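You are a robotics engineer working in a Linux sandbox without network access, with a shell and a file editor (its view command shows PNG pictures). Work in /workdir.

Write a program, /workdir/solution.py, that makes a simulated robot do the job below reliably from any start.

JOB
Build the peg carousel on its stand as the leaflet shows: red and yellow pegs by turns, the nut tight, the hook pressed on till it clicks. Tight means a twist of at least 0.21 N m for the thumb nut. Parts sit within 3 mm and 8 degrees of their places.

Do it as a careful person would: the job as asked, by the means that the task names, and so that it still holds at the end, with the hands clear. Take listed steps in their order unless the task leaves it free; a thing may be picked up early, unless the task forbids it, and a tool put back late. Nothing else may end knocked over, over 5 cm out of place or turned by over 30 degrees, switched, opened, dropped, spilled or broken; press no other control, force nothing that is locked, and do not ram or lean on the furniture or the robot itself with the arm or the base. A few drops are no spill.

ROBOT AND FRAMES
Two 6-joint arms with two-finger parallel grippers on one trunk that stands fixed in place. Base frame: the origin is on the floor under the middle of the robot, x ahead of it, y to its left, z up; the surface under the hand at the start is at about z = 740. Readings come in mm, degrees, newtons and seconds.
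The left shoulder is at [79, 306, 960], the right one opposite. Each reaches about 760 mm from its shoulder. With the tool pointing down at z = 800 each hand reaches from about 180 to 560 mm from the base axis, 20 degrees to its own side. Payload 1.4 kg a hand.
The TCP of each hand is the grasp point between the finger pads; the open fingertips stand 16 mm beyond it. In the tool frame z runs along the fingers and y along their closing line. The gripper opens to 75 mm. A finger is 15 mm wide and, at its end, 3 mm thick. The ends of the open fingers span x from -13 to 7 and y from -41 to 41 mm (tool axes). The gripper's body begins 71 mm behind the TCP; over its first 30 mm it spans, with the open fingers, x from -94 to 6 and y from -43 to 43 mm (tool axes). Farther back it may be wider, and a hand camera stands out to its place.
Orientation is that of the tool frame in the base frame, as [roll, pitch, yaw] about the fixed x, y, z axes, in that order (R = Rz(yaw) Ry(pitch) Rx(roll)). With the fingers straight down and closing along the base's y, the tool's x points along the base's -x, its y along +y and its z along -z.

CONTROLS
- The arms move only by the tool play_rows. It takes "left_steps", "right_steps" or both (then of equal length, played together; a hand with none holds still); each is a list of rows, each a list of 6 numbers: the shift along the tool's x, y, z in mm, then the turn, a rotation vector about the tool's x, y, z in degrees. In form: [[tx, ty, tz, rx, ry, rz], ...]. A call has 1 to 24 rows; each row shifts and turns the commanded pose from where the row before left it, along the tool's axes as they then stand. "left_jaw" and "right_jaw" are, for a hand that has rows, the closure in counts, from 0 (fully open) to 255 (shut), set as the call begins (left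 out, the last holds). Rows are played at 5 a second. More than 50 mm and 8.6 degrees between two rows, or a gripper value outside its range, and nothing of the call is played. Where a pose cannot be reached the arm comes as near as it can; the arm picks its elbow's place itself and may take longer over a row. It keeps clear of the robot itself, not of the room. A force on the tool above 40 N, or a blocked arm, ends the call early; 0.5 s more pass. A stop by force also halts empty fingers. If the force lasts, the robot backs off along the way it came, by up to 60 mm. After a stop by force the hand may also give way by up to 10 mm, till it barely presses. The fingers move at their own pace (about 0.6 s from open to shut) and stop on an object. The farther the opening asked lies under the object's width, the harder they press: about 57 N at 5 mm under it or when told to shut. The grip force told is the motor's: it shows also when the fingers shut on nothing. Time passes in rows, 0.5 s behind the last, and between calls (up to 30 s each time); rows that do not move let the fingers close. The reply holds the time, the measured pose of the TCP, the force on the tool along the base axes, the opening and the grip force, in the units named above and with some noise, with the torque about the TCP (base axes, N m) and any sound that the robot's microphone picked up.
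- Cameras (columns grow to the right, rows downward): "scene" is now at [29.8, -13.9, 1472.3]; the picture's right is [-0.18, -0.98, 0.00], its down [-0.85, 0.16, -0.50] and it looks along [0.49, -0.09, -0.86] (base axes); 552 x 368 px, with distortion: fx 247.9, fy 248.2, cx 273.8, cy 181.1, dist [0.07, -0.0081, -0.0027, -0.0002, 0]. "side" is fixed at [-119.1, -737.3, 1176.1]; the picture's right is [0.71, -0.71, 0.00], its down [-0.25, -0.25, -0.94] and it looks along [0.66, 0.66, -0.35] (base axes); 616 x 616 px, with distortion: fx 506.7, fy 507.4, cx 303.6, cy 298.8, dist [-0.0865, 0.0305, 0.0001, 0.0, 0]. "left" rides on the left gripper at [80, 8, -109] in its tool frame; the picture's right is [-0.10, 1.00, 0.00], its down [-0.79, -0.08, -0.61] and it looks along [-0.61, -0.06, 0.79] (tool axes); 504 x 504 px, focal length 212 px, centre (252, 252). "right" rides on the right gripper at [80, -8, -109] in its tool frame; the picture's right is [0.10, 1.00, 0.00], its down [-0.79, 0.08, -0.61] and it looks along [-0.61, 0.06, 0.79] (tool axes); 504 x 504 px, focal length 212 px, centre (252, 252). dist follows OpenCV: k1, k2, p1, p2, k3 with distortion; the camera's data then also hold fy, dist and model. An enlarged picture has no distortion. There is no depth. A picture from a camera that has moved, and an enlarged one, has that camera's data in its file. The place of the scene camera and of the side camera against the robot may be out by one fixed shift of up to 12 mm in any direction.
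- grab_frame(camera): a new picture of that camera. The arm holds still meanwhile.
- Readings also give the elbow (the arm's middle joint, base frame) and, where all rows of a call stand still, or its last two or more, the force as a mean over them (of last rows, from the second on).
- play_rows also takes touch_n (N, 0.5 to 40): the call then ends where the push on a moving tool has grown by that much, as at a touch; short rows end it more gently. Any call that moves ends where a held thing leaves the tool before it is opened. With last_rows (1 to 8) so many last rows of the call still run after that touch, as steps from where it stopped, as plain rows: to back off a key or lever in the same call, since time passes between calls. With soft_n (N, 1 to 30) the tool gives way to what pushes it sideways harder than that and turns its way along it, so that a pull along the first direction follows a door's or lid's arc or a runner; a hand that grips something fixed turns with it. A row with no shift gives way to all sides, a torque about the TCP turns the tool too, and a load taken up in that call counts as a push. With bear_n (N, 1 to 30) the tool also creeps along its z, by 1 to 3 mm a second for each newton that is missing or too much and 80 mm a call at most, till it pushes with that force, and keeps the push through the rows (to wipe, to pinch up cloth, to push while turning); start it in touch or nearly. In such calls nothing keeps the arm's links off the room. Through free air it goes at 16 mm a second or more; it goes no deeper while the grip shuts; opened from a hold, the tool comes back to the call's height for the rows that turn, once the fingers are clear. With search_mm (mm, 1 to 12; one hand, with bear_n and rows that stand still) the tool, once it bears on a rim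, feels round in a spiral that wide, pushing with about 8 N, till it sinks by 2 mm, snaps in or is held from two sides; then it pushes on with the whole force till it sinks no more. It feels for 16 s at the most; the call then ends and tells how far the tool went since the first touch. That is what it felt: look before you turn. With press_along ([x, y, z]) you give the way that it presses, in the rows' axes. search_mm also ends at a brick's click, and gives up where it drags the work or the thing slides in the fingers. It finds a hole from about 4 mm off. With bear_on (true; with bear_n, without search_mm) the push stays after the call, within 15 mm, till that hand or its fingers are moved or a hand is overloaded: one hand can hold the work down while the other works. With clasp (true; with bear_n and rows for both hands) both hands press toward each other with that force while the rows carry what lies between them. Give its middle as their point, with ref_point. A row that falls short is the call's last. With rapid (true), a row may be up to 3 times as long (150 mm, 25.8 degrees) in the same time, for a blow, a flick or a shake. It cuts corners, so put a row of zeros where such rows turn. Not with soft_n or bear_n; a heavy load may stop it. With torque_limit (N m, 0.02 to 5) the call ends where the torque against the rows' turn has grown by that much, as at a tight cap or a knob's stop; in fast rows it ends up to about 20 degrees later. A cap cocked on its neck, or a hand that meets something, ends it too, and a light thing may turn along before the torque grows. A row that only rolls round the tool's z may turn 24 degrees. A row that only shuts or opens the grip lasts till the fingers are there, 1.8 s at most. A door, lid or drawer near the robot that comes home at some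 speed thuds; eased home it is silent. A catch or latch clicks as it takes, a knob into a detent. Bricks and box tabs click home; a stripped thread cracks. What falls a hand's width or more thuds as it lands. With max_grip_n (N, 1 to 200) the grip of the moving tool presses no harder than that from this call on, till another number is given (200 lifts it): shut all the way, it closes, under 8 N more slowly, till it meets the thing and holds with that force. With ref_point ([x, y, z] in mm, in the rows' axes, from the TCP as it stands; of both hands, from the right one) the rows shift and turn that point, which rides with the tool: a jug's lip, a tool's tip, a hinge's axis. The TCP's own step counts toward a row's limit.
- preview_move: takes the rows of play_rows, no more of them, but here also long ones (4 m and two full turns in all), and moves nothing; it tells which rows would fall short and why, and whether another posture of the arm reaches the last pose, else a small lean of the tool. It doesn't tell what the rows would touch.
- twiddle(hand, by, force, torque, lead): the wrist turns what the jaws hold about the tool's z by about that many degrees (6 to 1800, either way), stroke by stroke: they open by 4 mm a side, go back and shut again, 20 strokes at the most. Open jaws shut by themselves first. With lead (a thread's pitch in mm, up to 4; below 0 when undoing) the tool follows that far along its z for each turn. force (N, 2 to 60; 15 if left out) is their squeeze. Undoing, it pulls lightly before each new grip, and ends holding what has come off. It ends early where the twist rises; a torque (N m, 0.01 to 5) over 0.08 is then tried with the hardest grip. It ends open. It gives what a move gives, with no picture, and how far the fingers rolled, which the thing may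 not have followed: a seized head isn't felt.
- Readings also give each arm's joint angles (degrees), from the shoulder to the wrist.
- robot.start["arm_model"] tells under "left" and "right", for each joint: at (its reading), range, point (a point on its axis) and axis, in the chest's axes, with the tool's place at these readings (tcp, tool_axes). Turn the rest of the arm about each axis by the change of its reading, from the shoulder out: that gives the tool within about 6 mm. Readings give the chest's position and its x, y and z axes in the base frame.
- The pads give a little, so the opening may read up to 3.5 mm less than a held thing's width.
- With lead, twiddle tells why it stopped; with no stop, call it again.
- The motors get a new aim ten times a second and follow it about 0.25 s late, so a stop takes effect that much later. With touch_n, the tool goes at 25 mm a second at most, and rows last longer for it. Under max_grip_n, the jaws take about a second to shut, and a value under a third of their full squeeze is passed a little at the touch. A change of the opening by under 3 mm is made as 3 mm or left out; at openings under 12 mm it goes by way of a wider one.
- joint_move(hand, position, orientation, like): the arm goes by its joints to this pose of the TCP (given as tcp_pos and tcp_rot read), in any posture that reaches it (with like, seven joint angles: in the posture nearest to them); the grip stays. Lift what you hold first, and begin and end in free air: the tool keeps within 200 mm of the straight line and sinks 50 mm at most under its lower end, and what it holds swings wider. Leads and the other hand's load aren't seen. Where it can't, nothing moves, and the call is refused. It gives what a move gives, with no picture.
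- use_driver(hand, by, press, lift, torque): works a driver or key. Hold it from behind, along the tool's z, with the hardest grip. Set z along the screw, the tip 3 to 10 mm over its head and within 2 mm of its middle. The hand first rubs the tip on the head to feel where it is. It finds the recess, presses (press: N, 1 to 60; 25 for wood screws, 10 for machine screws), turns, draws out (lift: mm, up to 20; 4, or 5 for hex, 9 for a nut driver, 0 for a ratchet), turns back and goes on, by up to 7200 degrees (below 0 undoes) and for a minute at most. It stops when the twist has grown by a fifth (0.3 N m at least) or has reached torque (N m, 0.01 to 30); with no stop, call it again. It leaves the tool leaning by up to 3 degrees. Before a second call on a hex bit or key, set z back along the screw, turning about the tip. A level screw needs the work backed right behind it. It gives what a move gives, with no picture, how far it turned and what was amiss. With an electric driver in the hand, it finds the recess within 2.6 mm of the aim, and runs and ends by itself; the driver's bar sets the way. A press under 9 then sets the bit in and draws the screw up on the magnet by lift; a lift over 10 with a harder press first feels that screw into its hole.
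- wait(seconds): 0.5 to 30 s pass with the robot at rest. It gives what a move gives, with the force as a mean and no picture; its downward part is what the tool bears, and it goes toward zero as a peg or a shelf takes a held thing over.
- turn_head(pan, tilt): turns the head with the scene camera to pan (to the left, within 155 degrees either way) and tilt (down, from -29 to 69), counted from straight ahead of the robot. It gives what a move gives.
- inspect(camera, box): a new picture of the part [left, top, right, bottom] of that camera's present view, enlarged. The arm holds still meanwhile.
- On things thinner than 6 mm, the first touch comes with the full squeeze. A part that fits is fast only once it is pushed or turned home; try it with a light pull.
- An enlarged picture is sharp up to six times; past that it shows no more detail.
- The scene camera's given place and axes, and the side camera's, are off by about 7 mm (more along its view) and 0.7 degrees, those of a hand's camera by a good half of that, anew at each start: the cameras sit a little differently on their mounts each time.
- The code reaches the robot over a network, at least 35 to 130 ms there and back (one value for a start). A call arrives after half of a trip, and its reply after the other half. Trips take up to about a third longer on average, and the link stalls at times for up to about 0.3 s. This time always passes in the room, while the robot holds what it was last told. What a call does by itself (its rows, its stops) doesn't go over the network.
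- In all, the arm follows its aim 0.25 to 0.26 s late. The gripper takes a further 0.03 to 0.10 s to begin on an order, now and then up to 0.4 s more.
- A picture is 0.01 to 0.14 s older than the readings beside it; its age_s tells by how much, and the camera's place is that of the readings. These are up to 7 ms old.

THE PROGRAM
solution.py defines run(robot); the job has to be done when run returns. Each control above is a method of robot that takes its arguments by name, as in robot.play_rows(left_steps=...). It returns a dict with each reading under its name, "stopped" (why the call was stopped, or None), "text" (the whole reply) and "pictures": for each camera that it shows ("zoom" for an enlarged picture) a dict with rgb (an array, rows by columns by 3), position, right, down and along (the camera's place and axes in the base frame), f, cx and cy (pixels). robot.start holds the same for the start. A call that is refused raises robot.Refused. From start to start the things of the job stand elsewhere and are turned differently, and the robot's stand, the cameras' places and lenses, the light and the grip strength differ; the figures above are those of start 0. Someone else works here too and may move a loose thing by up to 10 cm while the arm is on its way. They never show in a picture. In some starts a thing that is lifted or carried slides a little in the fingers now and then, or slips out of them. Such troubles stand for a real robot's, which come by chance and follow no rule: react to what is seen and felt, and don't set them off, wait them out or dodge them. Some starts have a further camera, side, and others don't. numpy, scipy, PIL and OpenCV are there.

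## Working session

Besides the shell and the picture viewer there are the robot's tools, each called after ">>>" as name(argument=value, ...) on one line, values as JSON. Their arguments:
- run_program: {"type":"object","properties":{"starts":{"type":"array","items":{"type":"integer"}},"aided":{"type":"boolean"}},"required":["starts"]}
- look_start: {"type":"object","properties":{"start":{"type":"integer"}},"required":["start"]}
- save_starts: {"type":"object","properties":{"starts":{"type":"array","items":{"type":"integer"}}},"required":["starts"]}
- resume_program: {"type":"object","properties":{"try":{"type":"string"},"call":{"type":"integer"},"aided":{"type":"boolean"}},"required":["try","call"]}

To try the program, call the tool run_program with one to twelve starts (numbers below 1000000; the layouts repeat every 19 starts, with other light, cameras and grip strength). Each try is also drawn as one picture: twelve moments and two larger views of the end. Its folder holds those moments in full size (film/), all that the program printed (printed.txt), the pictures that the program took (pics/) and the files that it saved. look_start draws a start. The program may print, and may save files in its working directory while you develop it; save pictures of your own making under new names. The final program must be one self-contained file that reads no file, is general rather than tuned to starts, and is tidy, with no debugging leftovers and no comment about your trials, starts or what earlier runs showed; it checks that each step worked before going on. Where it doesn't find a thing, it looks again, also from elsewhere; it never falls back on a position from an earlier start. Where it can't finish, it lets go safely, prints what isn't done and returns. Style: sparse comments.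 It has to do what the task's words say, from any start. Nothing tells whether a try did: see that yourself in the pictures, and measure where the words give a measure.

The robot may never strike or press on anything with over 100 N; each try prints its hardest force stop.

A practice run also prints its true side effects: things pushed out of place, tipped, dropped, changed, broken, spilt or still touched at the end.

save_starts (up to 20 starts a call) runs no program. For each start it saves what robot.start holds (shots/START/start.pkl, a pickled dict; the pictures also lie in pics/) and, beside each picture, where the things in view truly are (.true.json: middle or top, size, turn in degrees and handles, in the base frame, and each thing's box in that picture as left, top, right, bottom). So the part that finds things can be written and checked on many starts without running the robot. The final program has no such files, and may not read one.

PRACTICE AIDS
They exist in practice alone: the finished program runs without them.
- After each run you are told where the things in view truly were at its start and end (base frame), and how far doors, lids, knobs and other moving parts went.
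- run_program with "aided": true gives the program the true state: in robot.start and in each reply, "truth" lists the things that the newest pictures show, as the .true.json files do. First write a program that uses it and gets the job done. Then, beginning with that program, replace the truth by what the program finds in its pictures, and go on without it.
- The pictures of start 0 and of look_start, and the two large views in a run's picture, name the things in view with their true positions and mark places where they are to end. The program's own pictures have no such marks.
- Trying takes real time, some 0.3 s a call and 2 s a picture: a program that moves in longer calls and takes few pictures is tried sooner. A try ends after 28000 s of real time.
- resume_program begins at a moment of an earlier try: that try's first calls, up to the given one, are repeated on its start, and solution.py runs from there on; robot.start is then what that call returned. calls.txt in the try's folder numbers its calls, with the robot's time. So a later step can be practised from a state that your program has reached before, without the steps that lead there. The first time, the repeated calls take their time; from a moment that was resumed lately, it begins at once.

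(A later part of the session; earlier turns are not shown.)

```bash
cd /workdir; cat src/f_find.py src/g_room.py
```

```text
# ---------------------------------------------------------------- finding things in pictures

ORIGIN, STILL = np.zeros(3), np.eye(4)
WORK_X, WORK_Y = (-215.0, 300.0), (-530.0, 530.0)
COLOURS = {'arm': WHITE, 'red': RED, 'yellow': YELLOW, 'cover': TEAL, 'nut': BLACK, 'hook': TEAL}
COUNTS = {'cover': 1, 'hook': 1, 'red': 3, 'yellow': 3, 'nut': 1, 'arm': 6}


def resting(kind, R):
    """The pose in which a part turned by R has its middle over the origin and touches z = 0."""
    shape = SHAPES[kind]
    return pose(R, [*-(R @ shape.centre)[:2], -(shape.corners @ R[2]).min()])


def rest_poses(kind):
    """The ways in which a part lies on a flat top, each with the turn after which it looks the same."""
    upright, upturned = np.eye(3), rot(EX, 180)
    peg = [(upright, 180), (rot(EY, 96), 360), (rot(EX, 97), 360), (upturned, 180)]
    arm = [(rot(EY, slope) @ rot(EX, roll), 360) for roll, slope in ((0, 5.3), (90, -2.9), (-90, -2.9), (180, 0))]
    ways = {'arm': arm,
            'red': peg, 'yellow': peg, 'cover': [(upright, 1), (upturned, 1)], 'nut': [(upright, 1), (rot(EX, 90), 180)],
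            'hook': [(upright, 360), (rot(EY, 96), 360), (rot(EY, -96), 360)]}[kind]
    return [(resting(kind, R), period) for R, period in ways]


RESTS = {kind: rest_poses(kind) for kind in SHAPES}


def white_balance(view):
    mat = view.mat_colours()
    if len(mat) > 12:
        grey = np.median(mat, 0)
        view.balance(grey.mean() / grey)
    return view.gains


def blobs(mask, least):
    count, labels, stats, _ = cv2.connectedComponentsWithStats(mask.astype(np.uint8))
    return [(labels == n, stats[n]) for n in np.argsort(-stats[:, 4]) if n and stats[n, 4] >= least]


def disc(radius):
    return cv2.getStructuringElement(cv2.MORPH_ELLIPSE, (2 * int(radius) + 1,) * 2)


def find_kit(picture, top):
    """The kit's pose in the base frame from a wide picture, or None. top is the likely height of the mat."""
    camera = camera_pose(picture)
    view = View(picture, camera)
    grey = view.image[(view.image.min(2) > 60) & (view.image.max(2) < 240)].mean(0)
    view.balance((grey.mean() / grey) ** 0.6)
    places = []
    teal = cv2.morphologyEx(cv2.morphologyEx(view.share(TEAL), cv2.MORPH_CLOSE, disc(2)), cv2.MORPH_OPEN, disc(view.f / 55))
    for mask, _ in blobs(teal > 0.4, 60):
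        P = view.on_plane(np.argwhere(mask)[:, ::-1], top + HUB_TOP - 4)
        if np.hypot(*P.mean(0)[:2]) < 1000:
            places.append((np.abs(P.std(0)[:2] - 23).sum(), P.mean(0)))
    for yaw in sorted(range(-176, 180, 8), key=abs):
        for _, place in sorted(places, key=lambda p: p[0])[:4]:
            view = View(picture, inv(pose(rot(EZ, yaw), [*place[:2], top])) @ camera)
            white_balance(view)
            centre = inv(view.T)[:3, 3]
            _, support, count = fit_camera(view, [(STAND, STILL), (HUB, STILL)], [], centre,
                                           [(view.T, spread(8, [0.7, 0.7, 6]))], [8, 5, 3, 2])
            if support > 0.5 and count > 150:
                kit = camera @ inv(view.T)
                return pose(rot(EZ, np.degrees(np.arctan2(kit[1, 0], kit[0, 0]))), kit[:3, 3])


def mosaic(wide, tiles, f=1000.0):
    """Enlarged pictures joined into one, with the exposure of the wide picture."""
    spans = [(np.array([[0, 0], t['rgb'].shape[1::-1]]) - [t['cx'], t['cy']]) / t['f'] * f for t in tiles]
    low = np.min(spans, (0, 1))
    size = tuple(int(v) for v in np.max(spans, (0, 1)) - low)

    def laid(picture, image):
        s = f / picture['f']
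        shift = (0.5 - np.array([picture['cx'], picture['cy']])) * s - low - 0.5
        return cv2.warpAffine(image, np.c_[np.eye(2) * s, shift], size).astype(np.float32)

    rough = laid(wide, wide['rgb'])
    total, weight = rough * 1e-4, np.full(rough.shape[:2], 1e-4, np.float32)
    for tile in tiles:
        rows, columns = (np.minimum(np.arange(n), np.arange(n)[::-1]) for n in tile['rgb'].shape[:2])
        share = laid(tile, ramp(np.minimum.outer(rows, columns), 1, 26).astype(np.float32))
        image = laid(tile, tile['rgb'])
        a, b = rough[::3, ::3][share[::3, ::3] > 0.5], image[::3, ::3][share[::3, ::3] > 0.5]
        plain = (b.max(1) < 235) & (a.min(1) > 30)
        total += image * np.median(a[plain] / np.maximum(b[plain], 1), 0) * share[..., None]
        weight += share
    return dict(wide, rgb=total / weight[..., None], f=f, cx=-low[0], cy=-low[1])


def outline_on_table(view, mask):
    return view.on_plane(cv2.convexHull(cv2.findNonZero(mask.astype(np.uint8)))[:, 0], TABLE_Z)


def area_mask(view, x, y, z):
    return silhouette(view, Shape([Solid(block(x, y, z), PLAIN)], step=100), STILL) > 0


def find_clutter(view):
    """The leaflet and other large things on the table as rough solids, and the pixels that they cover."""
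    px = view.f / np.linalg.norm(view.T[:3, 3])
    table = area_mask(view, (WORK_X[0] + 15, 450), (-590, 590), (TABLE_Z, TABLE_Z + 1))
    table &= ~area_mask(view, MAT_X, MAT_Y, (TABLE_Z, 0))
    plain = np.median(view.image[table], 0)
    tint = np.linalg.norm(unit(view.image) - unit(plain), axis=2)
    card = cv2.morphologyEx(((view.share(WHITE) > 0.5) & table).astype(np.uint8), cv2.MORPH_CLOSE, disc(3 * px))
    for contour in cv2.findContours(card, cv2.RETR_EXTERNAL, cv2.CHAIN_APPROX_SIMPLE)[0]:
        cv2.drawContours(card, [contour], -1, 1, -1)
    solids, covered = [], np.zeros_like(card)

    def cover(mask):
        cv2.fillConvexPoly(covered, cv2.convexHull(cv2.findNonZero(mask.astype(np.uint8))), 1)

    for mask, _ in blobs(cv2.morphologyEx(card, cv2.MORPH_OPEN, np.ones((int(28 * px),) * 2, np.uint8)), 5000 * px * px):
        P = outline_on_table(view, mask)
        sides = np.roll(P, -1, 0) - P
        n = np.argmax(np.linalg.norm(sides, axis=1) * ((P + sides / 2)[:, 0] < P[:, 0].mean()))
        along = unit(sides[n])
        back = np.cross(along, EZ) * np.sign(along[1])
        reach = (P[np.abs((P - P[n]) @ back) < 25] - P[n]) @ along
        solids.append(Solid([P[n] + along * a + back * b + EZ * z for a in (reach.min() - 4, reach.max() + 4)
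                             for b, z in ((-5, 0), (150, 0), (150, 270), (55, 270))], PLAIN))
        cover(mask)
    other = ((tint > 0.13) & (view.share(TEAL) < 0.1) & table & (covered == 0)).astype(np.uint8)
    other = cv2.morphologyEx(cv2.morphologyEx(other, cv2.MORPH_CLOSE, disc(3 * px)), cv2.MORPH_OPEN, disc(16 * px))
    for mask, _ in blobs(other, 3000 * px * px):
        P = outline_on_table(view, mask)
        solids.append(Solid(np.r_[P, P.mean(0) + 0.85 * (P - P.mean(0)) + 110 * EZ], PLAIN))
        cover(mask)
    return solids, cv2.dilate(covered, disc(3 * px)) > 0


class Part:
    """A part: its pose (None while it is held), its place on the carousel and the grasps that have failed on it."""

    def __init__(self, kind, T):
        self.kind, self.shape, self.T, self.lay = kind, SHAPES[kind], T, T
        self.place, self.fast, self.moves, self.failed, self.spots = None, False, 0, [], np.zeros((0, 4, 4))

    @property
    def body(self):
        return self.shape, self.T

    @property
    def centre(self):
        return apply(self.T, self.shape.centre)


def evidence(view, colour, ignored):
    """Per pixel: 1 for this colour, -1 for background, near 0 for what may hide a part."""
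    share = view.share(colour)
    hiding = np.max([view.share(c) for c in (WOOD, TEAL, RED, YELLOW, WHITE) if c != colour], 0)
    return np.where(ignored, -0.15, share - (1 - share) * (1 - 0.85 * hiding)).astype(np.float32)


def window(view, centre, radius):
    """Corner and size of the part of the view that shows a ball, and the pixels to a millimetre there."""
    C = apply(inv(view.T), centre)
    px = view.f / max(C[2], 30)
    half = radius * px * np.linalg.norm(C) / max(C[2], 30)
    low = np.clip(view.project(C) - half, 0, [view.w - 2, view.h - 2]).astype(int)
    high = np.clip(view.project(C) + half, low + 2, [view.w, view.h]).astype(int)
    return low, high - low, px


def covered(view, weight, shape, T):
    """The evidence under a part's outline in square millimetres, and its mean."""
    low, size, px = window(view, apply(T, shape.centre), shape.radius + 2)
    mask = silhouette(view, shape, T, low, tuple(size[::-1])) > 0
    values = weight[low[1]:low[1] + size[1], low[0]:low[0] + size[0]][mask]
    return values.sum() / px ** 2, values.mean() if len(values) else -1.0


def guesses(view, kind, weight, spot):
    """Resting poses near a spot on the mat whose outlines cover the most evidence, the best first."""
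    shape, found = SHAPES[kind], []
    low, size, px = window(view, spot, 2 * shape.radius + 15)
    scale = min(1.0, 0.6 / px)
    patch = cv2.resize(weight[low[1]:low[1] + size[1], low[0]:low[0] + size[0]], None, fx=scale, fy=scale,
                       interpolation=cv2.INTER_AREA)
    rests = RESTS[kind]
    if kind == 'arm':
        rests = [(resting(kind, rot(EY, slope) @ T[:3, :3]), period) for T, period in rests for slope in (-11, 0, 9)]
    for way, (rest, period) in enumerate(rests):
        height = apply(rest, shape.centre)[2]
        middle = view.on_plane(view.pixel(spot), height)
        for yaw in range(0, period, 5 if kind == 'arm' else 10):
            T = pose(rot(EZ, yaw), [*middle[:2], 0]) @ rest
            mask = silhouette(view, shape, T, low, patch.shape, scale)
            x, y, w, h = cv2.boundingRect(mask)
            if w:
                _, best, _, at = cv2.minMaxLoc(cv2.matchTemplate(patch, mask[y:y + h, x:x + w].astype(np.float32), cv2.TM_CCORR))
                moved = view.on_plane(view.pixel(middle) + (np.array(at) - [x, y]) / scale, height)
                found.append((best, way, yaw, shifted(T, moved - middle)))
    found.sort(key=lambda f: -f[0])
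    kept = []
    for f in found:
        if f[0] > 0.6 * found[0][0] and all(f[1] != g[1] or abs(wrap(f[2] - g[2])) > 20 for g in kept):
            kept.append(f)
    return [f[3] for f in kept[:10]]


def floor_height(P):
    on_mat = (P[..., 0] > MAT_X[0]) & (P[..., 0] < MAT_X[1]) & (np.abs(P[..., 1]) < MAT_Y[1])
    return np.where(on_mat, 0.0, TABLE_Z)


def to_rest(shape, T, ray):
    """Slide a part along the line of sight until it lies on something. Returns the pose and how far it sinks in."""
    steps = np.arange(-24, 25, 0.5)
    P = apply(T, shape.P[::3]) + steps[:, None, None] * ray
    room = (P[..., 2] - floor_height(P)).min(1)
    for s in STAND.solids:
        near = ((P > s.low - 1) & (P < s.high + 1)).all(-1)
        depth = np.full(near.shape, 9.0)
        depth[near] = s.depth(P[near])
        room = np.minimum(room, depth.min(1))
    n = np.flatnonzero(room >= min(room.max() - 0.2, -0.4))[-1]
    return shifted(T, steps[n] * ray), max(0.0, -room[n])


def best_pose(view, kind, weight, starts, others):
    """Of some starting poses, the one that fits best: its worth, the mean evidence, the edge support and the part."""
    shape, results = SHAPES[kind], []
    for start in starts:
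        px = window(view, apply(start, shape.centre), 1)[2]
        reaches = np.clip(np.array([5, 3, 2]) * px, 2.5, 24)
        T, _, _ = fit_body([view], shape, start, [(start, spread([8, 8, 1], [3, 3, 10]))], reaches[:2], others)
        T, _ = to_rest(shape, T, unit(apply(T, shape.centre) - view.T[:3, 3]))
        T, _, support = fit_body([view], shape, T, [(T, spread([8, 8, 2.5], 6))], reaches[1:], others)
        area, mean = covered(view, weight, shape, T)
        likely = 0.8 if T[2, 2] < -0.5 else 1.0
        results.append((max(area, 0) * (0.5 + support.sum()) * likely, mean, support[0], Part(kind, T)))
    return max(results, key=lambda r: r[0], default=(0, 0, 0, None))


def find_parts(view, kind, count, known, ignored):
    """Up to count more parts of a kind, besides the known bodies, outside the ignored pixels."""
    colour, found = COLOURS[kind], []
    px = view.f / np.linalg.norm(view.T[:3, 3])
    ignored = ignored.copy()

    def explain(shape, T):
        ignored[cv2.dilate(silhouette(view, shape, T), disc(1.5 * px + 0.5)) > 0] = True

    for shape, T in known:
        if (shape.colour == colour).any():
            explain(shape, T)
    tried = np.zeros_like(ignored)
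    for _ in range(count + 6):
        weight = evidence(view, colour, ignored)
        solid = cv2.morphologyEx(((weight > 0.7) & ~tried).astype(np.uint8), cv2.MORPH_OPEN, disc(1.5 * px))
        spots = blobs(solid, 25 * px * px)
        if not spots or len(found) == count:
            break
        mask = spots[0][0]
        spot = view.on_plane(np.argwhere(mask).mean(0)[::-1], 10)
        _, mean, support, part = best_pose(view, kind, weight, guesses(view, kind, weight, spot),
                                           list(known) + [p.body for p in found])
        if part and mean > 0.25 and support > (0.65 if kind == 'nut' else 0.5):
            part.seen = mean, support  #DBG
            found.append(part)
            explain(*part.body)
        else:
            tried |= mask
    return found


# ---------------------------------------------------------------- room to move

class Field:
    """The distance to some convex pieces, kept on a grid."""

    def __init__(self, solids, step, reach=22.0):
        self.step = step
        self.low = np.min([s.low for s in solids], 0) - reach - step
        self.size = ((np.max([s.high for s in solids], 0) + reach + step - self.low) / step).astype(int) + 2
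        self.grid = np.full(self.size, reach, np.float32)
        for s in solids:
            a, b = self.cell(s.low - reach), self.cell(s.high + reach) + 1
            P = np.moveaxis(np.mgrid[a[0]:b[0], a[1]:b[1], a[2]:b[2]], 0, -1) * step + self.low
            outside = np.linalg.norm(P - np.clip(P, s.low, s.high), axis=-1)
            depth = np.array([s.depth(layer) for layer in P])
            part = self.grid[a[0]:b[0], a[1]:b[1], a[2]:b[2]]
            np.minimum(part, np.where(outside > 0, np.maximum(depth, outside), depth), out=part)

    def cell(self, P):
        return np.clip((P - self.low.astype(np.float32)) / np.float32(self.step) + 0.5, 0, self.size - 1.0).astype(np.int32)

    def at(self, P):
        i = self.cell(P)
        return self.grid[i[..., 0], i[..., 1], i[..., 2]]


def skin(solids, spacing):
    """Points spread over the edges and faces of convex pieces."""
    edges, faces = [], []
    for s in solids:
        for i, j, *_ in s.edges:
            edges.append(np.linspace(s.points[i], s.points[j], int(np.linalg.norm(s.points[i] - s.points[j]) / spacing * 2) + 2))
        P = np.stack(np.meshgrid(*(np.arange(a + spacing / 2, b, 1.5 * spacing) for a, b in zip(s.low, s.high))), -1).reshape(-1, 3)
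        out = P @ s.planes[:, :3].T + s.planes[:, 3]
        near = np.flatnonzero((out.max(1) < 0) & (out.max(1) > -1.5 * spacing))
        faces.append(P[near] - out[near].max(1)[:, None] * s.planes[out[near].argmax(1), :3])
    P = np.concatenate([s.points for s in solids] + edges + faces)
    return P[np.unique(np.floor(P / spacing), axis=0, return_index=True)[1]]


FINGER_FIELD, BODY_FIELD = Field(FINGERS[1].solids, 1.0), Field(PALM.solids + CAMERA.solids, 3.0, 30.0)
SIGHT = Solid(np.r_[block((12, 18), (-5, 5), (-30, -22)), block((72, 78), (-5, 5), (-150, -105))], PLAIN)
SIGHT_FIELD = Field([SIGHT], 3.0, 6.0)
FIELDS = {kind: Field(shape.solids, 1.0, 16.0) for kind, shape in SHAPES.items()}
SKINS = {shape: skin(shape.solids, 3.5 if shape in (STAND, HUB) else 2.5) for shape in (STAND, HUB, *SHAPES.values())}
FINGER_SKIN, BODY_SKIN = skin(FINGERS[1].solids, 4.0), skin(PALM.solids + CAMERA.solids, 10.0)
FINGER_CORNERS, BODY_CORNERS = FINGERS[1].corners, np.r_[PALM.corners, CAMERA.corners]
PLATFORM = Solid(block((-100, 155), (-440, 440), (700, 895)), PLAIN)
BODY_MARGIN = 5.0


def both_fingers(P, opening):
    P = P + np.multiply.outer(np.asarray(opening, float) / 2, EY)[..., None, :]
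    return np.concatenate([P, P * [1, -1, 1]], -2)


def least(field, T, cloud, corners, fold=None):
    """For each pose of a field, its least distance to a cloud of points (x, y, z, margin)."""
    if not len(T):
        return np.zeros(0)
    span = apply(T, corners).reshape(-1, 3)
    cloud = cloud[((cloud[:, :3] > span.min(0) - 25) & (cloud[:, :3] < span.max(0) + 25)).all(1)].astype(np.float32)
    room, back = np.full(len(T), 99.0), inv(T).astype(np.float32)
    if len(cloud):
        chunk = max(1, 200000 // len(cloud))
        for n in range(0, len(T), chunk):
            P = cloud[:, :3] @ np.swapaxes(back[n:n + chunk, :3, :3], 1, 2) + back[n:n + chunk, None, :3, 3]
            if fold is not None:
                P[..., 1] = np.abs(P[..., 1]) - fold[n:n + chunk, None]
            room[n:n + chunk] = (field.at(P) - cloud[:, 3]).min(1)
    return room


def gripper_room(T, opening, cloud):
    """The gripper's least distance to a cloud, for each of its poses."""
    half = np.broadcast_to(np.asarray(opening, np.float32) / 2, len(T))
    return np.minimum(least(FINGER_FIELD, T, cloud, both_fingers(FINGER_CORNERS, 2 * half.max(initial=0)), half),
                      least(BODY_FIELD, T, cloud[::2], BODY_CORNERS) - BODY_MARGIN)


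def part_room(kind, T, cloud):
    return least(FIELDS[kind], T, cloud, block(*zip(SHAPES[kind].low, SHAPES[kind].high)))


def floor_room(T, opening):
    """The gripper's height over the mat or the table."""
    P = np.concatenate([apply(T, both_fingers(FINGER_CORNERS, np.broadcast_to(opening, len(T)))),
                        apply(T, BODY_CORNERS) - BODY_MARGIN * EZ], 1)
    return (P[..., 2] - floor_height(P)).min(1)


def marked(P, margin=0.0):
    return np.c_[P, np.full(len(P), margin)]


def cloud_of(bodies, margin=0.0):
    return marked(np.concatenate([apply(T, SKINS[shape]) for shape, T in bodies]), margin)


def gripper_cloud(T, opening):
    return np.r_[marked(apply(T, both_fingers(FINGER_SKIN, opening)), 1.0), marked(apply(T, BODY_SKIN), 5.0)]


class World:
    """What is known of the things on the table, in the kit frame."""

    def __init__(self, kit, clutter):
        self.parts, self.hub, self.kit = [], STILL.copy(), kit
        self.clutter = clutter + [Solid(apply(inv(kit), PLATFORM.points), PLAIN)]
        rim = np.concatenate([np.linspace(a, b, 120) for a, b in zip(*(np.roll(rectangle(MAT_X, MAT_Y, 0), n, 0) for n in (0, 1)))])
        self.fixed = np.r_[cloud_of([(STAND, STILL)]), marked(rim, -1.0), marked(skin(self.clutter, 12.0), 8.0)]

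    def bodies(self, *without):
        return [(STAND, STILL), (HUB, self.hub)] + [p.body for p in self.parts if p not in without and p.T is not None]

    def loose(self):
        return [p for p in self.parts if not p.place and p.T is not None]

    def built(self):
        return self.bodies(*self.loose())

    def cloud(self, *without):
        loose = [cloud_of([p.body], 0.0 if p.place else 1.5) for p in self.parts if p not in without and p.T is not None]
        return np.concatenate([self.fixed, cloud_of([(HUB, self.hub)])] + loose)

    def move_hub(self, T):
        for p in self.parts:
            if p.place:
                p.T = T @ inv(self.hub) @ p.T
        self.hub = T

    def wrist_room(self, hand, q):
        """The room that the wrist's motors and the forearm have from large things."""
        unrolled = q * [1, 1, 1, 1, 1, 0]
        T, joints = arm_chain(hand, unrolled)
        P = np.stack([joints[..., 3, :] - 60 * T[..., :3, 0], joints[..., 2, :], joints[..., 1:3, :].mean(-2)], -2)
        P = apply(inv(self.kit), P.reshape(-1, 3))
        return np.min([s.depth(P) for s in self.clutter], 0).reshape(*q.shape[:-1], 3).min(-1) - 45
```

```bash
cd /workdir; cat src/h_plan.py src/h_route.py
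```

```text
# ---------------------------------------------------------------- grasps and places

LOOK_BACK, NOTHING, NEVER = 55.0, np.zeros((0, 4)), np.inf
DOWN = np.diag([-1.0, 1, -1])
# A sure grasp will do to fit a part, an interim one only to move it, and in a rough one the part turns as the fingers close.
SURE, INTERIM, ROUGH = range(3)
PAD = np.stack(np.meshgrid(np.linspace(-1, 1, 9), np.linspace(-1, 1, 9)), -1).reshape(-1, 2)


def grip_patches(kind):
    """Where a part can be pinched: middle, closing axis, width, long axis, half sizes, a good pad area, cost, grade."""
    around = rot(EZ, np.arange(0.0, 180, 15)) @ EX
    if kind == 'arm':
        return ([((x, 0, 5.8), axis, width, EX, (18, 5.2), 170, abs(x - 36) / 100, grade)
                 for x in (8, 24, 36, 48, 66) for axis, width, grade in ((EY, 12, SURE), (EZ, 11.6, INTERIM))]
                + [((94.5, 0, 4), EY, 21.6, EX, (13, 3.6), 110, 0.7, INTERIM), ((0, 0, -5.5), EX, 15.4, EY, (3.5, 4), 45, 1.2, INTERIM)]
                + [((94.5, y, 4), EZ, 8, EX, (13, 2.4), 55, 0.9, INTERIM) for y in (-8.4, 8.4)]
                + [((x, 0, 5.8), rot(EX, a) @ EY, 16.2, EX, (18, 1.5), 40, 1.0, ROUGH)
                   for x in (14, 36, 60) for a in (18, 28, 38, 52, 62, 72, -18, -28, -38, -52, -62, -72)])
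    if kind == 'cover':
        return [((0, 0, 9.3), axis, 30, EZ, (6, 3), 55, 0, SURE) for axis in around]
    if kind == 'nut':
        return ([((0, 0, 5.4), axis, 29, EZ, (5.3, 3), 50, 0, SURE) for axis in around]
                + [((0, 0, 5.4), EZ, 10.7, EX, (10, 10), 100, 0.5, INTERIM)])
    if kind == 'hook':
        spokes = rot(EX, np.array([-12.5, 12.5, 37.5, 62.5, 87.5, 112.5, 137.5, 162.5, 187.5])) @ EY
        return ([((0, 0, 9), axis, 20, EZ, (8.5, 3), 70, 0, SURE) for axis in around]
                + [((0, 0, 74), EX, 7.3, EY, (8, 3), 80, 0.3, SURE), ((0, 5, 34), EX, 7.3, EZ, (9, 4), 80, 0.6, SURE)]
                + [(55.1 * EZ + 19.4 * s, s, 7.6, np.cross(EX, s), (4, 2), 30, 0.9, INTERIM) for s in spokes]
                + [(55.1 * EZ, s, 46, np.cross(EX, s), (4, 2), 30, 0.8, INTERIM) for s in spokes[:2]])
    return [((0, 0, 7), EX, 17, EZ, (6, 9), 100, 0, SURE), ((0, 0, 7), EY, 21, EZ, (6, 7), 100, 0, SURE),
            ((0, 0, -16), EY, 10, EZ, (12, 8), 120, 0.4, INTERIM), ((0, 0, -36), EY, 10, EZ, (10, 6), 100, 0.5, INTERIM),
            ((0, 0, -16), EX, 17, EZ, (12, 5), 100, 0.5, INTERIM), ((0, 0, -32), EX, 16, EZ, (8, 5), 90, 0.7, INTERIM)]


def backed(T, distance):
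    return shifted(T, -np.asarray(distance, float)[..., None] * T[..., :3, 2])


class Grasps:
    """Tool poses in a part's frame, each with the part's width there, a cost for a poor hold and a grade."""

    def __init__(self, T, width, cost, grade):
        self.T, self.width, self.cost, self.grade = T, width, cost, grade

    @classmethod
    def of(cls, kind):
        rows = []
        for middle, axis, width, long, half, good, cost, grade in grip_patches(kind):
            patch = middle + (PAD * half) @ [long, np.cross(axis, long)]
            for y in (axis, -axis):
                R = rot(y, np.arange(0, 360, 2.5 if kind == 'cover' else 7.5)) @ np.c_[np.cross(y, long), y, long]
                for depth in (1.5, 4.0, 7.0, 10.5):
                    T = pose(R, middle - R @ [1 - 0.3 * depth, 0, TIP - depth])
                    P = apply(inv(T), patch)
                    inside = np.minimum(np.minimum(TIP - P[..., 2], 7 - P[..., 0]), P[..., 0] + 5 + 0.87 * (TIP - P[..., 2]))
                    share = ramp(inside, -0.5, 1.5).mean(1) * 4 * half[0] * half[1] / good
                    costs = np.where(share > 0.35, cost + 3 * np.maximum(1 - share, 0) ** 2, NEVER)
                    rows.append((T, np.full(len(T), float(width)), costs, np.full(len(T), grade)))
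        grasps = cls(*map(np.concatenate, zip(*rows)))
        grasps, own = grasps[np.isfinite(grasps.cost)], marked(SKINS[SHAPES[kind]][::2])
        for back, extra in ((0, 0), (0, 8), (20, 8), (40, 8)):
            grasps = grasps[gripper_room(backed(grasps.T, back), grasps.width + extra, own) > extra * 0.3 - 0.8]
        return grasps

    def __getitem__(self, k):
        return Grasps(self.T[k], self.width[k], self.cost[k], self.grade[k])

    def __len__(self):
        return len(self.cost)

    def unlike(self, T):
        """How far each grasp is from a tool pose; 1 is clearly another grasp."""
        turn = (3 - np.einsum('nij,ij->n', self.T[:, :3, :3], T[:3, :3])) / 0.3
        return np.sqrt(np.maximum(turn, 0) + (np.linalg.norm(self.T[:, :3, 3] - T[:3, 3], axis=1) / 18) ** 2)

    def with_grip(self, T, width, grade):
        """These grasps and, as the last, one as it has turned out."""
        return Grasps(np.r_[self.T, [T]], np.r_[self.width, width], np.r_[self.cost, 9.0], np.r_[self.grade, grade])

    def varied(self, costs, count):
        """Hands and grasps that are cheap and unlike each other."""
        costs = costs.copy()
        for _ in range(count):
            h, g = np.unravel_index(costs.argmin(), costs.shape)
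            if not np.isfinite(costs[h, g]):
                return
            yield h, g
            costs[h, self.unlike(self.T[g]) < 1] = NEVER


GRASPS = {kind: Grasps.of(kind) for kind in SHAPES if kind != 'yellow'}
GRASPS['yellow'] = GRASPS['red']


def places(kind):
    """The places of a kind of part on the hub: a name and the poses that count as the same."""
    def spun(p, step, phase=0):
        return pose(rot(EZ, np.arange(0.0, 360, step) + phase), p)

    if kind == 'arm':
        return {('arm', a): spun(rot(EZ, a) @ [SOCKET_RADIUS, 0, HUB_TOP], 360, a) for a in SPOKES}
    if kind in PEGS:
        return {(kind, a): spun(rot(EZ, a) @ [EYE_RADIUS, 0, HUB_TOP + 8], 180, a) for a in SPOKES[kind == 'yellow'::2]}
    return {(kind, 0): spun([0, 0, STACK[kind]], 20)}


PEGS = ('red', 'yellow')
STEPS = (('arm',), ('cover',), ('nut',), ('hook',), PEGS)
EYE_RADIUS, STACK = 122.7, {'cover': 73.1, 'nut': 88.4, 'hook': 101.3}
HOVER = {'arm': 22.0, 'red': 64.0, 'yellow': 64.0, 'cover': 50.0, 'nut': 35.0, 'hook': 26.0}
PLACES = {kind: places(kind) for kind in SHAPES}
# A peg may slide the last bit into its eye by itself.
DROPS = {kind: (0.0, 5.0, 11.0) if kind in PEGS else (0.0,) for kind in SHAPES}


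def carousel(kind):
    """The cloud of what may be built by the time a kind of part has its turn."""
    last = next(n for n, step in enumerate(STEPS) if kind in step)
    kinds = [k for step in STEPS[:last + 1] for k in step if k != kind or len(PLACES[k]) > 1]
    return cloud_of([(SHAPES[k], poses[0]) for k in kinds for poses in PLACES[k].values()], 1.0)


CAROUSELS = {kind: carousel(kind) for kind in SHAPES}


# ---------------------------------------------------------------- plans

HOP, PASS, DETOUR, HAND_GAP = 1.3, 1.4, 6.0, 5.0
OPENINGS = (20.0, 9.0)
COMPASS = rot(EZ, np.arange(0, 360, 22.5)) @ EX
EXITS = np.r_[[EZ], unit(COMPASS + 1.7 * EZ), unit(COMPASS + 0.7 * EZ), unit(COMPASS + 0.15 * EZ)]
STABLE = {'arm': [0], 'red': [1, 2], 'yellow': [1, 2], 'cover': [0], 'nut': [0], 'hook': [1, 2]}


class Leg:
    """What a hand does next with a part: fit it, stop with it on the mat, pass it on, or just take it and see."""

    def __init__(self, cost=NEVER, h=0, g=0, action='take', target=None, detail=None):
        self.cost, self.hand, self.g, self.action, self.target, self.detail = cost, HANDS[h], g, action, target, detail

    def __lt__(self, other):
        return self.cost < other.cost


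class Planner:
    """Judges tool poses by the arms' reach and by the room round them."""

    def __init__(self, arms, world):
        self.arms, self.world, self.rng = arms, world, np.random.default_rng(0)

    def reach(self, hand, T, rise=0.0):
        """The cost of a hand's posture at tool poses, also when backed off and lifted."""
        cost = np.zeros(len(T))
        for X, weight in ((T, 1.0), (backed(T, LOOK_BACK), 0.2), (shifted(T, rise * EZ), 0.5)):
            k = np.flatnonzero(np.isfinite(cost))
            q, margin = self.arms[hand].joints(X[k])
            strain = 1.2 * np.exp(-np.maximum(margin, 0) / 8) + 0.5 * np.exp((26 - np.maximum(q[:, 2], 26)) / 20)
            cost[k] += np.where(margin > 2, weight * strain, NEVER)
            if X is T:
                cost += 0.1 * (q[:, 5] / 90) ** 2 + 0.6 * (1 + T[:, 2, 2])
                fine = np.isfinite(cost)
                cost[fine] += np.where(self.world.wrist_room(hand, q[fine]) > 10, 0, NEVER)
        return cost

    def access(self, T, width, cloud):
        """The cost of the tight spots on the way to tool poses, and the opening to come with."""
        cost, opening = np.full(len(T), NEVER), width + OPENINGS[0]
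        for extra, price in zip(OPENINGS, (0, 0.35)):
            room = np.minimum(floor_room(T, width + extra) * 2 + 1, 8.0)
            for back in (0, 8, 20, 36, LOOK_BACK):
                todo = np.flatnonzero((room > 1.2) & (cost > price + 0.1))
                if len(todo):
                    room[todo] = np.minimum(room[todo], gripper_room(backed(T[todo], back), width[todo] + extra, cloud))
            new = np.where((room > 1.2) & (cost > price + 0.1), price + 1.5 * ((8 - room) / 7) ** 2, NEVER)
            cost, opening = np.minimum(cost, new), np.where(new < cost, width + extra, opening)
        fine = np.flatnonzero(np.isfinite(cost))
        if len(fine):
            cost[fine] += 0.7 * (least(SIGHT_FIELD, T[fine], cloud[::2], SIGHT.points) < 0)
        return cost, opening

    def exits(self, part, cloud):
        """The shifts that take a lying part clear without catching on anything, the steepest first."""
        steps, found = np.arange(0, 76, 5.0), []
        for way in EXITS:
            room = part_room(part.kind, shifted(np.array([part.T] * len(steps)), steps[:, None] * way), cloud)
            clear = (room > 8) & (steps >= 30)
            end = clear.argmax() if clear.any() else len(steps) - 1
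            if room[:end + 1].min() > min(room[0], 1.0) - 1.7 and room[end] > 3:
                found.append(way * steps[end])
                if way[2] == 1 or len(found) == 4:
                    break
        return found

    def lifts(self, part, T, width, cloud):
        """For each tool pose, the shift that takes the part clear, or zeros."""
        lifts = np.zeros((len(T), 3))
        for way in self.exits(part, cloud):
            k = np.flatnonzero(~lifts.any(1))
            for share in (0.3, 0.6, 1.0):
                k = k[gripper_room(shifted(T[k], share * way), width[k], cloud) > 0.5]
            lifts[k] = way
        return lifts

    def takes(self, part, cloud):
        """For each hand and grasp, the cost of taking a part up."""
        grasps = GRASPS[part.kind]
        cost = Stops(self, grasps, part.T[None], 30, cloud).checked(0) + grasps.cost
        g = np.flatnonzero(np.isfinite(cost).any(0))
        cost[:, g[~self.lifts(part, part.T @ grasps.T[g], grasps.width[g], cloud).any(1)]] = NEVER
        for hand, T in part.failed:
            cost[HANDS.index(hand)] += 1.5 * (grasps.unlike(T) < 1)
        return cost

    def spots(self, part, rests, cloud, count=100):
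        """Free places on the mat where a part may be put down, and a cost for each."""
        rng, n = self.rng, 1500
        T = pose(rot(EZ, rng.uniform(0, 360, n)), np.c_[rng.uniform(-170, 110, n), rng.uniform(-370, 370, n), np.zeros(n)])
        T = T @ np.array(rests)[np.arange(n) % len(rests)]
        T = np.concatenate([part.spots, T])
        P = apply(T, block(*zip(part.shape.low, part.shape.high)))
        T = T[(floor_height(P - 8 * EX) == 0).all(1) & (floor_height(P) == 0).all(1) & (np.linalg.norm(P[..., :2], axis=2).min(1) > 105)]
        T = T[part_room(part.kind, T, cloud) > 12][:count]
        others = np.array([p.centre for p in self.world.loose() if p is not part] + [ORIGIN])
        apart = np.linalg.norm(apply(T, part.shape.centre)[:, None] - others, axis=2)
        return T, 1.5 * np.exp(-(apart / 70) ** 2).sum(1)

    def meeting(self, left, right, cloud):
        """The cost and the pose of a part in the air at which both hands have it by these grasps."""
        wrists = unit(apply(left, -TOOL_OFFSET) - apply(right, -TOOL_OFFSET))
        ways = [unit([x, 1, z]) for x in (-0.5, 0, 0.5) for z in (-0.45, 0, 0.45)]
        R = np.concatenate([rot(way, np.arange(0.0, 360, 15)) @ swing(wrists, way) for way in ways])
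        middle = apply(inv(self.world.kit), ORIGIN)[1]
        spots = np.array([[x, middle + y, z] for x in (-135, -70) for y in (-70, 0, 70) for z in (120, 170, 235)])
        X = pose(R, spots[:, None] - R @ (left[:3, 3] + right[:3, 3]) / 2).reshape(-1, 4, 4)
        cost = 0.3 * self.reach('left', X @ left) + 0.3 * self.reach('right', X @ right) + np.repeat(spots[:, 2] - 120, len(R)) / 250
        best = np.argsort(cost)[:150]
        best = best[np.isfinite(cost[best])]
        for T in (left, backed(left, LOOK_BACK), right, backed(right, LOOK_BACK)):
            best = best[np.minimum(gripper_room(X[best] @ T, 50, cloud), floor_room(X[best] @ T, 50)) > 16]
        return (cost[best[0]], X[best[0]]) if len(best) else (NEVER, None)


class Stops:
    """The cost of each hand and grasp at some poses of a part. Obstacles are looked at only when asked for."""

    def __init__(self, planner, grasps, poses, rise, cloud, wanted=True):
        self.planner, self.grasps, self.poses, self.cloud = planner, grasps, poses, cloud
        self.cost = np.full((len(poses), 2, len(grasps)), NEVER, np.float32)
        self.known = np.zeros((len(poses), len(grasps)), bool)
        n, g = np.nonzero((poses[:, 2, :3] @ grasps.T[:, :3, 2].T < -0.15) & wanted)
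        T = poses[n] @ grasps.T[g]
        for h, hand in enumerate(HANDS):
            self.cost[n, h, g] = planner.reach(hand, T, np.broadcast_to(rise, (len(poses), 1))[n])
        n, g = np.nonzero(np.isfinite(self.cost).any(1))
        low = floor_room(poses[n] @ grasps.T[g], grasps.width[g] + OPENINGS[1]) < 0.1
        self.cost[n[low], :, g[low]] = NEVER

    def check(self, n, g):
        n, g = np.unique(np.c_[n, g][~self.known[n, g]], axis=0).T
        if len(n):
            self.cost[n, :, g] += self.planner.access(self.poses[n] @ self.grasps.T[g], self.grasps.width[g], self.cloud)[0][:, None]
            self.known[n, g] = True

    def checked(self, n):
        g = np.flatnonzero(np.isfinite(self.cost[n]).any(0))
        self.check(np.full(len(g), n), g)
        return self.cost[n]

    def best(self, start):
        """The least total cost, with its pose, hand and grasp."""
        for _ in range(30):
            total = (self.cost + start).ravel()
            order = np.flatnonzero(np.isfinite(total))
            if not len(order):
                break
            order = order[np.argsort(total[order])]
            n, h, g = np.unravel_index(order, self.cost.shape)
            done = self.known[n, g]
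            k = done.argmax()
            if done[k] and total[order[k]] < total[order[0]] + 0.15:
                return total[order[k]], n[k], h[k], g[k]
            self.check(n[~done][:80], g[~done][:80])
        total = np.where(self.known[:, None], self.cost + start, NEVER)
        return (total.min(), *np.unravel_index(total.argmin(), total.shape))


class Route:
    """The ways of taking a part, lying or held, to one of some goal poses."""

    def __init__(self, planner, part, goals, holder=None):
        self.planner, self.part, self.goals, self.grasps = planner, part, goals, GRASPS[part.kind]
        self.cloud = planner.world.cloud(part)
        if holder:
            self.grasps = self.grasps.with_grip(holder.grip, holder.width, holder.grade)
            start = np.full((2, len(self.grasps)), NEVER)
            start[HANDS.index(holder.hand), -1] = 0
        else:
            start = planner.takes(part, self.cloud)
        rough = np.where(self.grasps.grade == ROUGH, start, NEVER)
        self.unsure = Leg(rough.min() + HOP + 2.2, *np.unravel_index(rough.argmin(), rough.shape))
        self.start = np.where(self.grasps.grade == ROUGH, NEVER, start)
        self.end = None

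    def first_leg(self, aside=False):
        """The first leg of the cheapest way. A part that goes aside is only put down where it can be had later."""
        if not np.isfinite(self.start).any():
            return self.unsure
        part = self.part
        if aside:
            self.cloud = np.r_[self.cloud, CAROUSELS[part.kind]]
        drops = np.tile(DROPS[part.kind], len(self.goals))[:, None]
        goals = shifted(np.repeat(self.goals, len(DROPS[part.kind]), 0), drops * EZ)
        self.end = Stops(self.planner, self.grasps, goals, HOVER[part.kind] - drops, self.planner.world.cloud(part), self.grasps.grade == SURE)
        self.end.cost += drops[..., None] / 25
        if aside:
            return min(self.by_stop(NEVER), self.unsure)
        cost, n, h, g = self.end.best(self.start)
        best = Leg(cost, h, g, 'fit', n // len(DROPS[part.kind]), drops[n, 0])
        if best.cost > self.start.min() + HOP + 0.6:
            best = min(best, self.by_stop(best.cost))
        if best.cost > self.start.min() + PASS + 0.9 and part.kind not in ('nut', 'cover'):
            best = min(best, self.by_passing(best.cost))
        return min(best, self.unsure)

    def by_stop(self, limit):
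        grasps, start, part = self.grasps, self.start, self.part
        rests = [RESTS[part.kind][n][0] for n in STABLE[part.kind]] + [resting(part.kind, part.lay[:3, :3])]
        spots, crowding = self.planner.spots(part, rests, self.cloud)
        onward = self.end.cost.min(0) + grasps.cost
        sparse = (np.arange(len(grasps)) % 3 == 0) & (grasps.cost < 1.2) & (grasps.grade != ROUGH)
        wanted = np.isfinite(start).any(0) & (start.min(0) < start.min() + 2) | np.isfinite(onward).any(0) & sparse
        middle = Stops(self.planner, grasps, spots, 30, self.cloud, wanted)
        bound = (middle.cost + start).min((1, 2)) + HOP + crowding
        bound += np.minimum((middle.cost + onward).min((1, 2)), DETOUR + middle.cost.min((1, 2)))
        best = Leg(limit)
        for s in np.argsort(bound)[:10]:
            if bound[s] < best.cost - 0.1:
                there = middle.checked(s)
                h, g = np.unravel_index((start + there).argmin(), there.shape)
                cost = start[h, g] + there[h, g] + HOP + crowding[s] + min(self.end.best(there + grasps.cost)[0], DETOUR + there.min())
                best = min(best, Leg(cost, h, g, 'stop', spots[s]))
        if best.action != 'stop':
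            return Leg()
        part.spots = np.r_[[best.target], part.spots[:3]]
        return best

    def beside(self, g, wanted):
        """The cost of each wanted grasp while the other hand has the part by grasp g."""
        grasps, T = self.grasps, self.grasps.T[g]
        cost = np.full(len(grasps), NEVER)
        k = np.flatnonzero(wanted & (grasps.cost < 1.2) & (grasps.grade != ROUGH) & (grasps.T[:, :3, 2] @ T[:3, 2] < 0.45))
        k = k[::len(k) // 400 + 1]
        cloud = np.r_[gripper_cloud(T, grasps.width[g] + 6), gripper_cloud(backed(T, 25), grasps.width[g] + 12)[::3]]
        room = np.full(len(k), HAND_GAP + 10)
        for back in (0, 20, 45):
            todo = room > HAND_GAP
            room[todo] = np.minimum(room[todo], gripper_room(backed(grasps.T[k[todo]], back), grasps.width[k[todo]] + 14, cloud))
        cost[k] = np.where(room > HAND_GAP, grasps.cost[k] + ((HAND_GAP + 10 - room) / 10) ** 2, NEVER)
        return cost

    def by_passing(self, limit):
        """Hand the part over, and back again if only the first hand can fit it."""
        grasps, best, backs = self.grasps, Leg(limit), {}
        onward = self.end.cost.min(0)
        for h, g in grasps.varied(self.start, 7):
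            base = self.start[h, g] + PASS
            if base + onward.min() > best.cost - 0.2:
                break
            there = np.full(onward.shape, NEVER)
            there[1 - h] = self.beside(g, np.isfinite(onward[1 - h]))
            for twice in (False, True):
                if twice and base + PASS + onward[h].min() + 0.5 < best.cost:
                    if h not in backs:
                        ends = np.where(np.arange(2)[:, None] == h, onward + grasps.cost, NEVER)
                        backs[h] = np.min([self.beside(last, True) + self.end.best(np.where(
                            (np.arange(2)[:, None] == h) & (grasps.unlike(grasps.T[last]) < 0.5), grasps.cost, NEVER))[0]
                            for _, last in grasps.varied(ends, 4)], 0)
                    there[1 - h] = self.beside(g, np.isfinite(backs[h])) + PASS + backs[h]
                elif twice:
                    break
                for _ in range(4):
                    cost, taker = (there.min(), there[1 - h].argmin()) if twice else self.end.best(there)[::3]
                    if base + cost >= best.cost:
                        break
                    effort, X = self.planner.meeting(*grasps.T[[g, taker] if h == 0 else [taker, g]], self.cloud)
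                    best = min(best, Leg(base + cost + effort, h, g, 'pass', X, taker))
                    if effort < 0.8:
                        break
                    there[:, grasps.unlike(grasps.T[taker]) < 1] = NEVER
        return best if best.action == 'pass' else Leg()


# ---------------------------------------------------------------- sliding a part that can't be grasped

RUN_UP = 6.0
TIPS = both_fingers(rectangle((-5, 7), (0, 2.8), TIP), 0)
LEANS = np.array([rot(EZ, way) @ rot(EY, -tilt) @ DOWN @ rot(EZ, roll) for tilt in (0, 14, 28, 42, 52, 59)
                  for way in range(0, 360 if tilt else 1, 15) for roll in range(0, 360, 30 if tilt else 15)])


def strokes(part):
    """Yields a point for the fingertips, a way, and the part's pose after each 5 mm of that way.

    The cover is drawn along by its top, any other part is pushed from behind."""
    P = apply(part.T, SKINS[part.shape])
    middle, inertia = P.mean(0), P[:, :2].var(0).sum()
    for way in COMPASS:
        if part.kind == 'cover':
            for touch in apply(part.T, np.r_[circle(10.5, 15.3, 4), circle(32, 3.2, 6)]):
                yield touch, way, shifted(np.array([part.T] * 27), np.arange(27)[:, None] * 5 * way)
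            continue
        for aside in np.array([0, -1, 1, -2, 2, -3, 3, -4.5, 4.5, -6, 6]) * np.sqrt(inertia) / 4:
            near = P[np.abs((P - middle) @ np.cross(EZ, way) - aside) < 4]
            if len(near):
                touch, poses = middle + aside * np.cross(EZ, way) + ((near - middle) @ way).min() * way, [part.T]
                touch[2] = max(near[:, 2].min() + 1, floor_height(touch - RUN_UP * way) + 2.5, floor_height(touch) + 2.5)
                while len(poses) < 23 and gap(poses[-1], part.T)[1] < 80:
                    at, centre = apply(poses[-1] @ inv(part.T), np.array([touch, middle]))
                    lever = (at - centre) * [1, 1, 0]
                    turn = np.degrees(np.cross(lever, 5 * way)[2] / (inertia + lever @ lever))
                    poses.append(shifted(turned(poses[-1], rot(EZ, turn), at), 5 * way))
                yield touch, way, np.array(poses)


def finger_stroke(planner, part, touch, way, length, cloud):
    """The cheapest way for shut fingers to make a stroke: the cost, the hand and its pose at the first touch."""
    pushing = part.kind != 'cover'
    tips = TIPS @ np.swapaxes(LEANS, 1, 2)
    share = np.exp(tips @ (way * pushing - EZ) / 1.5)[..., None]
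    T = pose(LEANS, touch - np.c_[((share * tips).sum(1) / share.sum(1))[:, :2], tips[..., 2].min(1)])
    start, end = shifted(T, -RUN_UP * way if pushing else 3 * EZ), shifted(T, way * length)
    cost = np.array([planner.reach(hand, start, 20) + 0.5 * planner.reach(hand, end, 20) for hand in HANDS])
    k = np.flatnonzero(np.isfinite(cost).any(0))
    for back in (0, 15):
        k = k[gripper_room(backed(start[k], back), 0, cloud_of([part.body])) > 1.0]
    room = np.full(len(T), 8.0)
    for X in ([backed(X, back) for back in (0, 15, 35, LOOK_BACK) for X in (start, end)]
              + [shifted(T, way * d) for d in np.arange(0, length, 7.0)]):
        if len(k):
            room[k] = np.minimum(room[k], np.minimum(gripper_room(X[k], 0, cloud), 4 * floor_room(X[k], 0)))
            k = k[room[k] > 2]
    if not len(k):
        return NEVER, None, None
    cost = cost[:, k] + (8 - room[k]) / 6
    h, n = np.unravel_index(cost.argmin(), cost.shape)
    return cost[h, n], HANDS[h], T[k[n]]


def plan_slide(planner, part):
    """How to slide a part to where it can be grasped: a hand, its pose at the first touch and a shift; or None."""
    cloud, own = planner.world.cloud(part), SKINS[part.shape][::3]
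    snug = min(part_room(part.kind, part.T[None], cloud)[0], 2)
    options, ends, costs = [], [], []
    for touch, way, poses in strokes(part):
        P = apply(poses, own)
        height = (P[..., 2] - floor_height(P)).min(1)
        inside = (P[..., :2] > [MAT_X[0] - 5, WORK_Y[0] + 20]).all((1, 2)) & (P[..., :2] < [WORK_X[1], WORK_Y[1] - 20]).all((1, 2))
        rub = snug - part_room(part.kind, poses, cloud)
        for n in {min(n, len(poses) - 1) for n in (4, 7, 11, 18, 26)}:
            if inside[n] and height[:n + 1].min() > min(height[0], 0) - 2:
                options.append((touch, way, 5.0 * n))
                ends.append(poses[n])
                costs.append(n / 30 + gap(poses[n], part.T)[1] / 60 + 3.0 * (rub[:n + 1].max() > 1.5))
    grasps = GRASPS[part.kind]
    grasps = grasps[planner.rng.permutation(len(grasps))[:800]]
    stops = Stops(planner, grasps, np.array(ends), 30, np.r_[cloud, CAROUSELS[part.kind]])
    worth = grasps.cost + 2.0 * (grasps.grade == ROUGH)
    shoulders = apply(inv(planner.world.kit), np.array(list(ARM_BASE.values())))
    far = np.linalg.norm(apply(np.array(ends), part.shape.centre)[:, None, :2] - shoulders[:, :2], axis=2).min(1)
    hopeless = DETOUR + np.abs(far - 450) / 50 - np.array([length for *_, length in options]) / 100
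    bound = costs + np.minimum((stops.cost + worth).min((1, 2)), hopeless)
    best = (NEVER, None)
    for s in np.argsort(bound):
        if bound[s] > best[0] - 0.5:
            break
        cost = costs[s] + min((stops.checked(s) + worth).min(), hopeless[s])
        if cost < best[0] - 0.5:
            touch, way, length = options[s]
            effort, hand, T = finger_stroke(planner, part, touch, way, length, cloud)
            best = min(best, (cost + effort, (hand, T, way * length)), key=lambda b: b[0])
    note('slide', part.kind, '%.1f' % best[0], best[1] and (best[1][0], best[1][1][:3, 2], apply(inv(part.T) @ best[1][1], TIP * EZ), best[1][2]))  #DBG
    return best[1]
```

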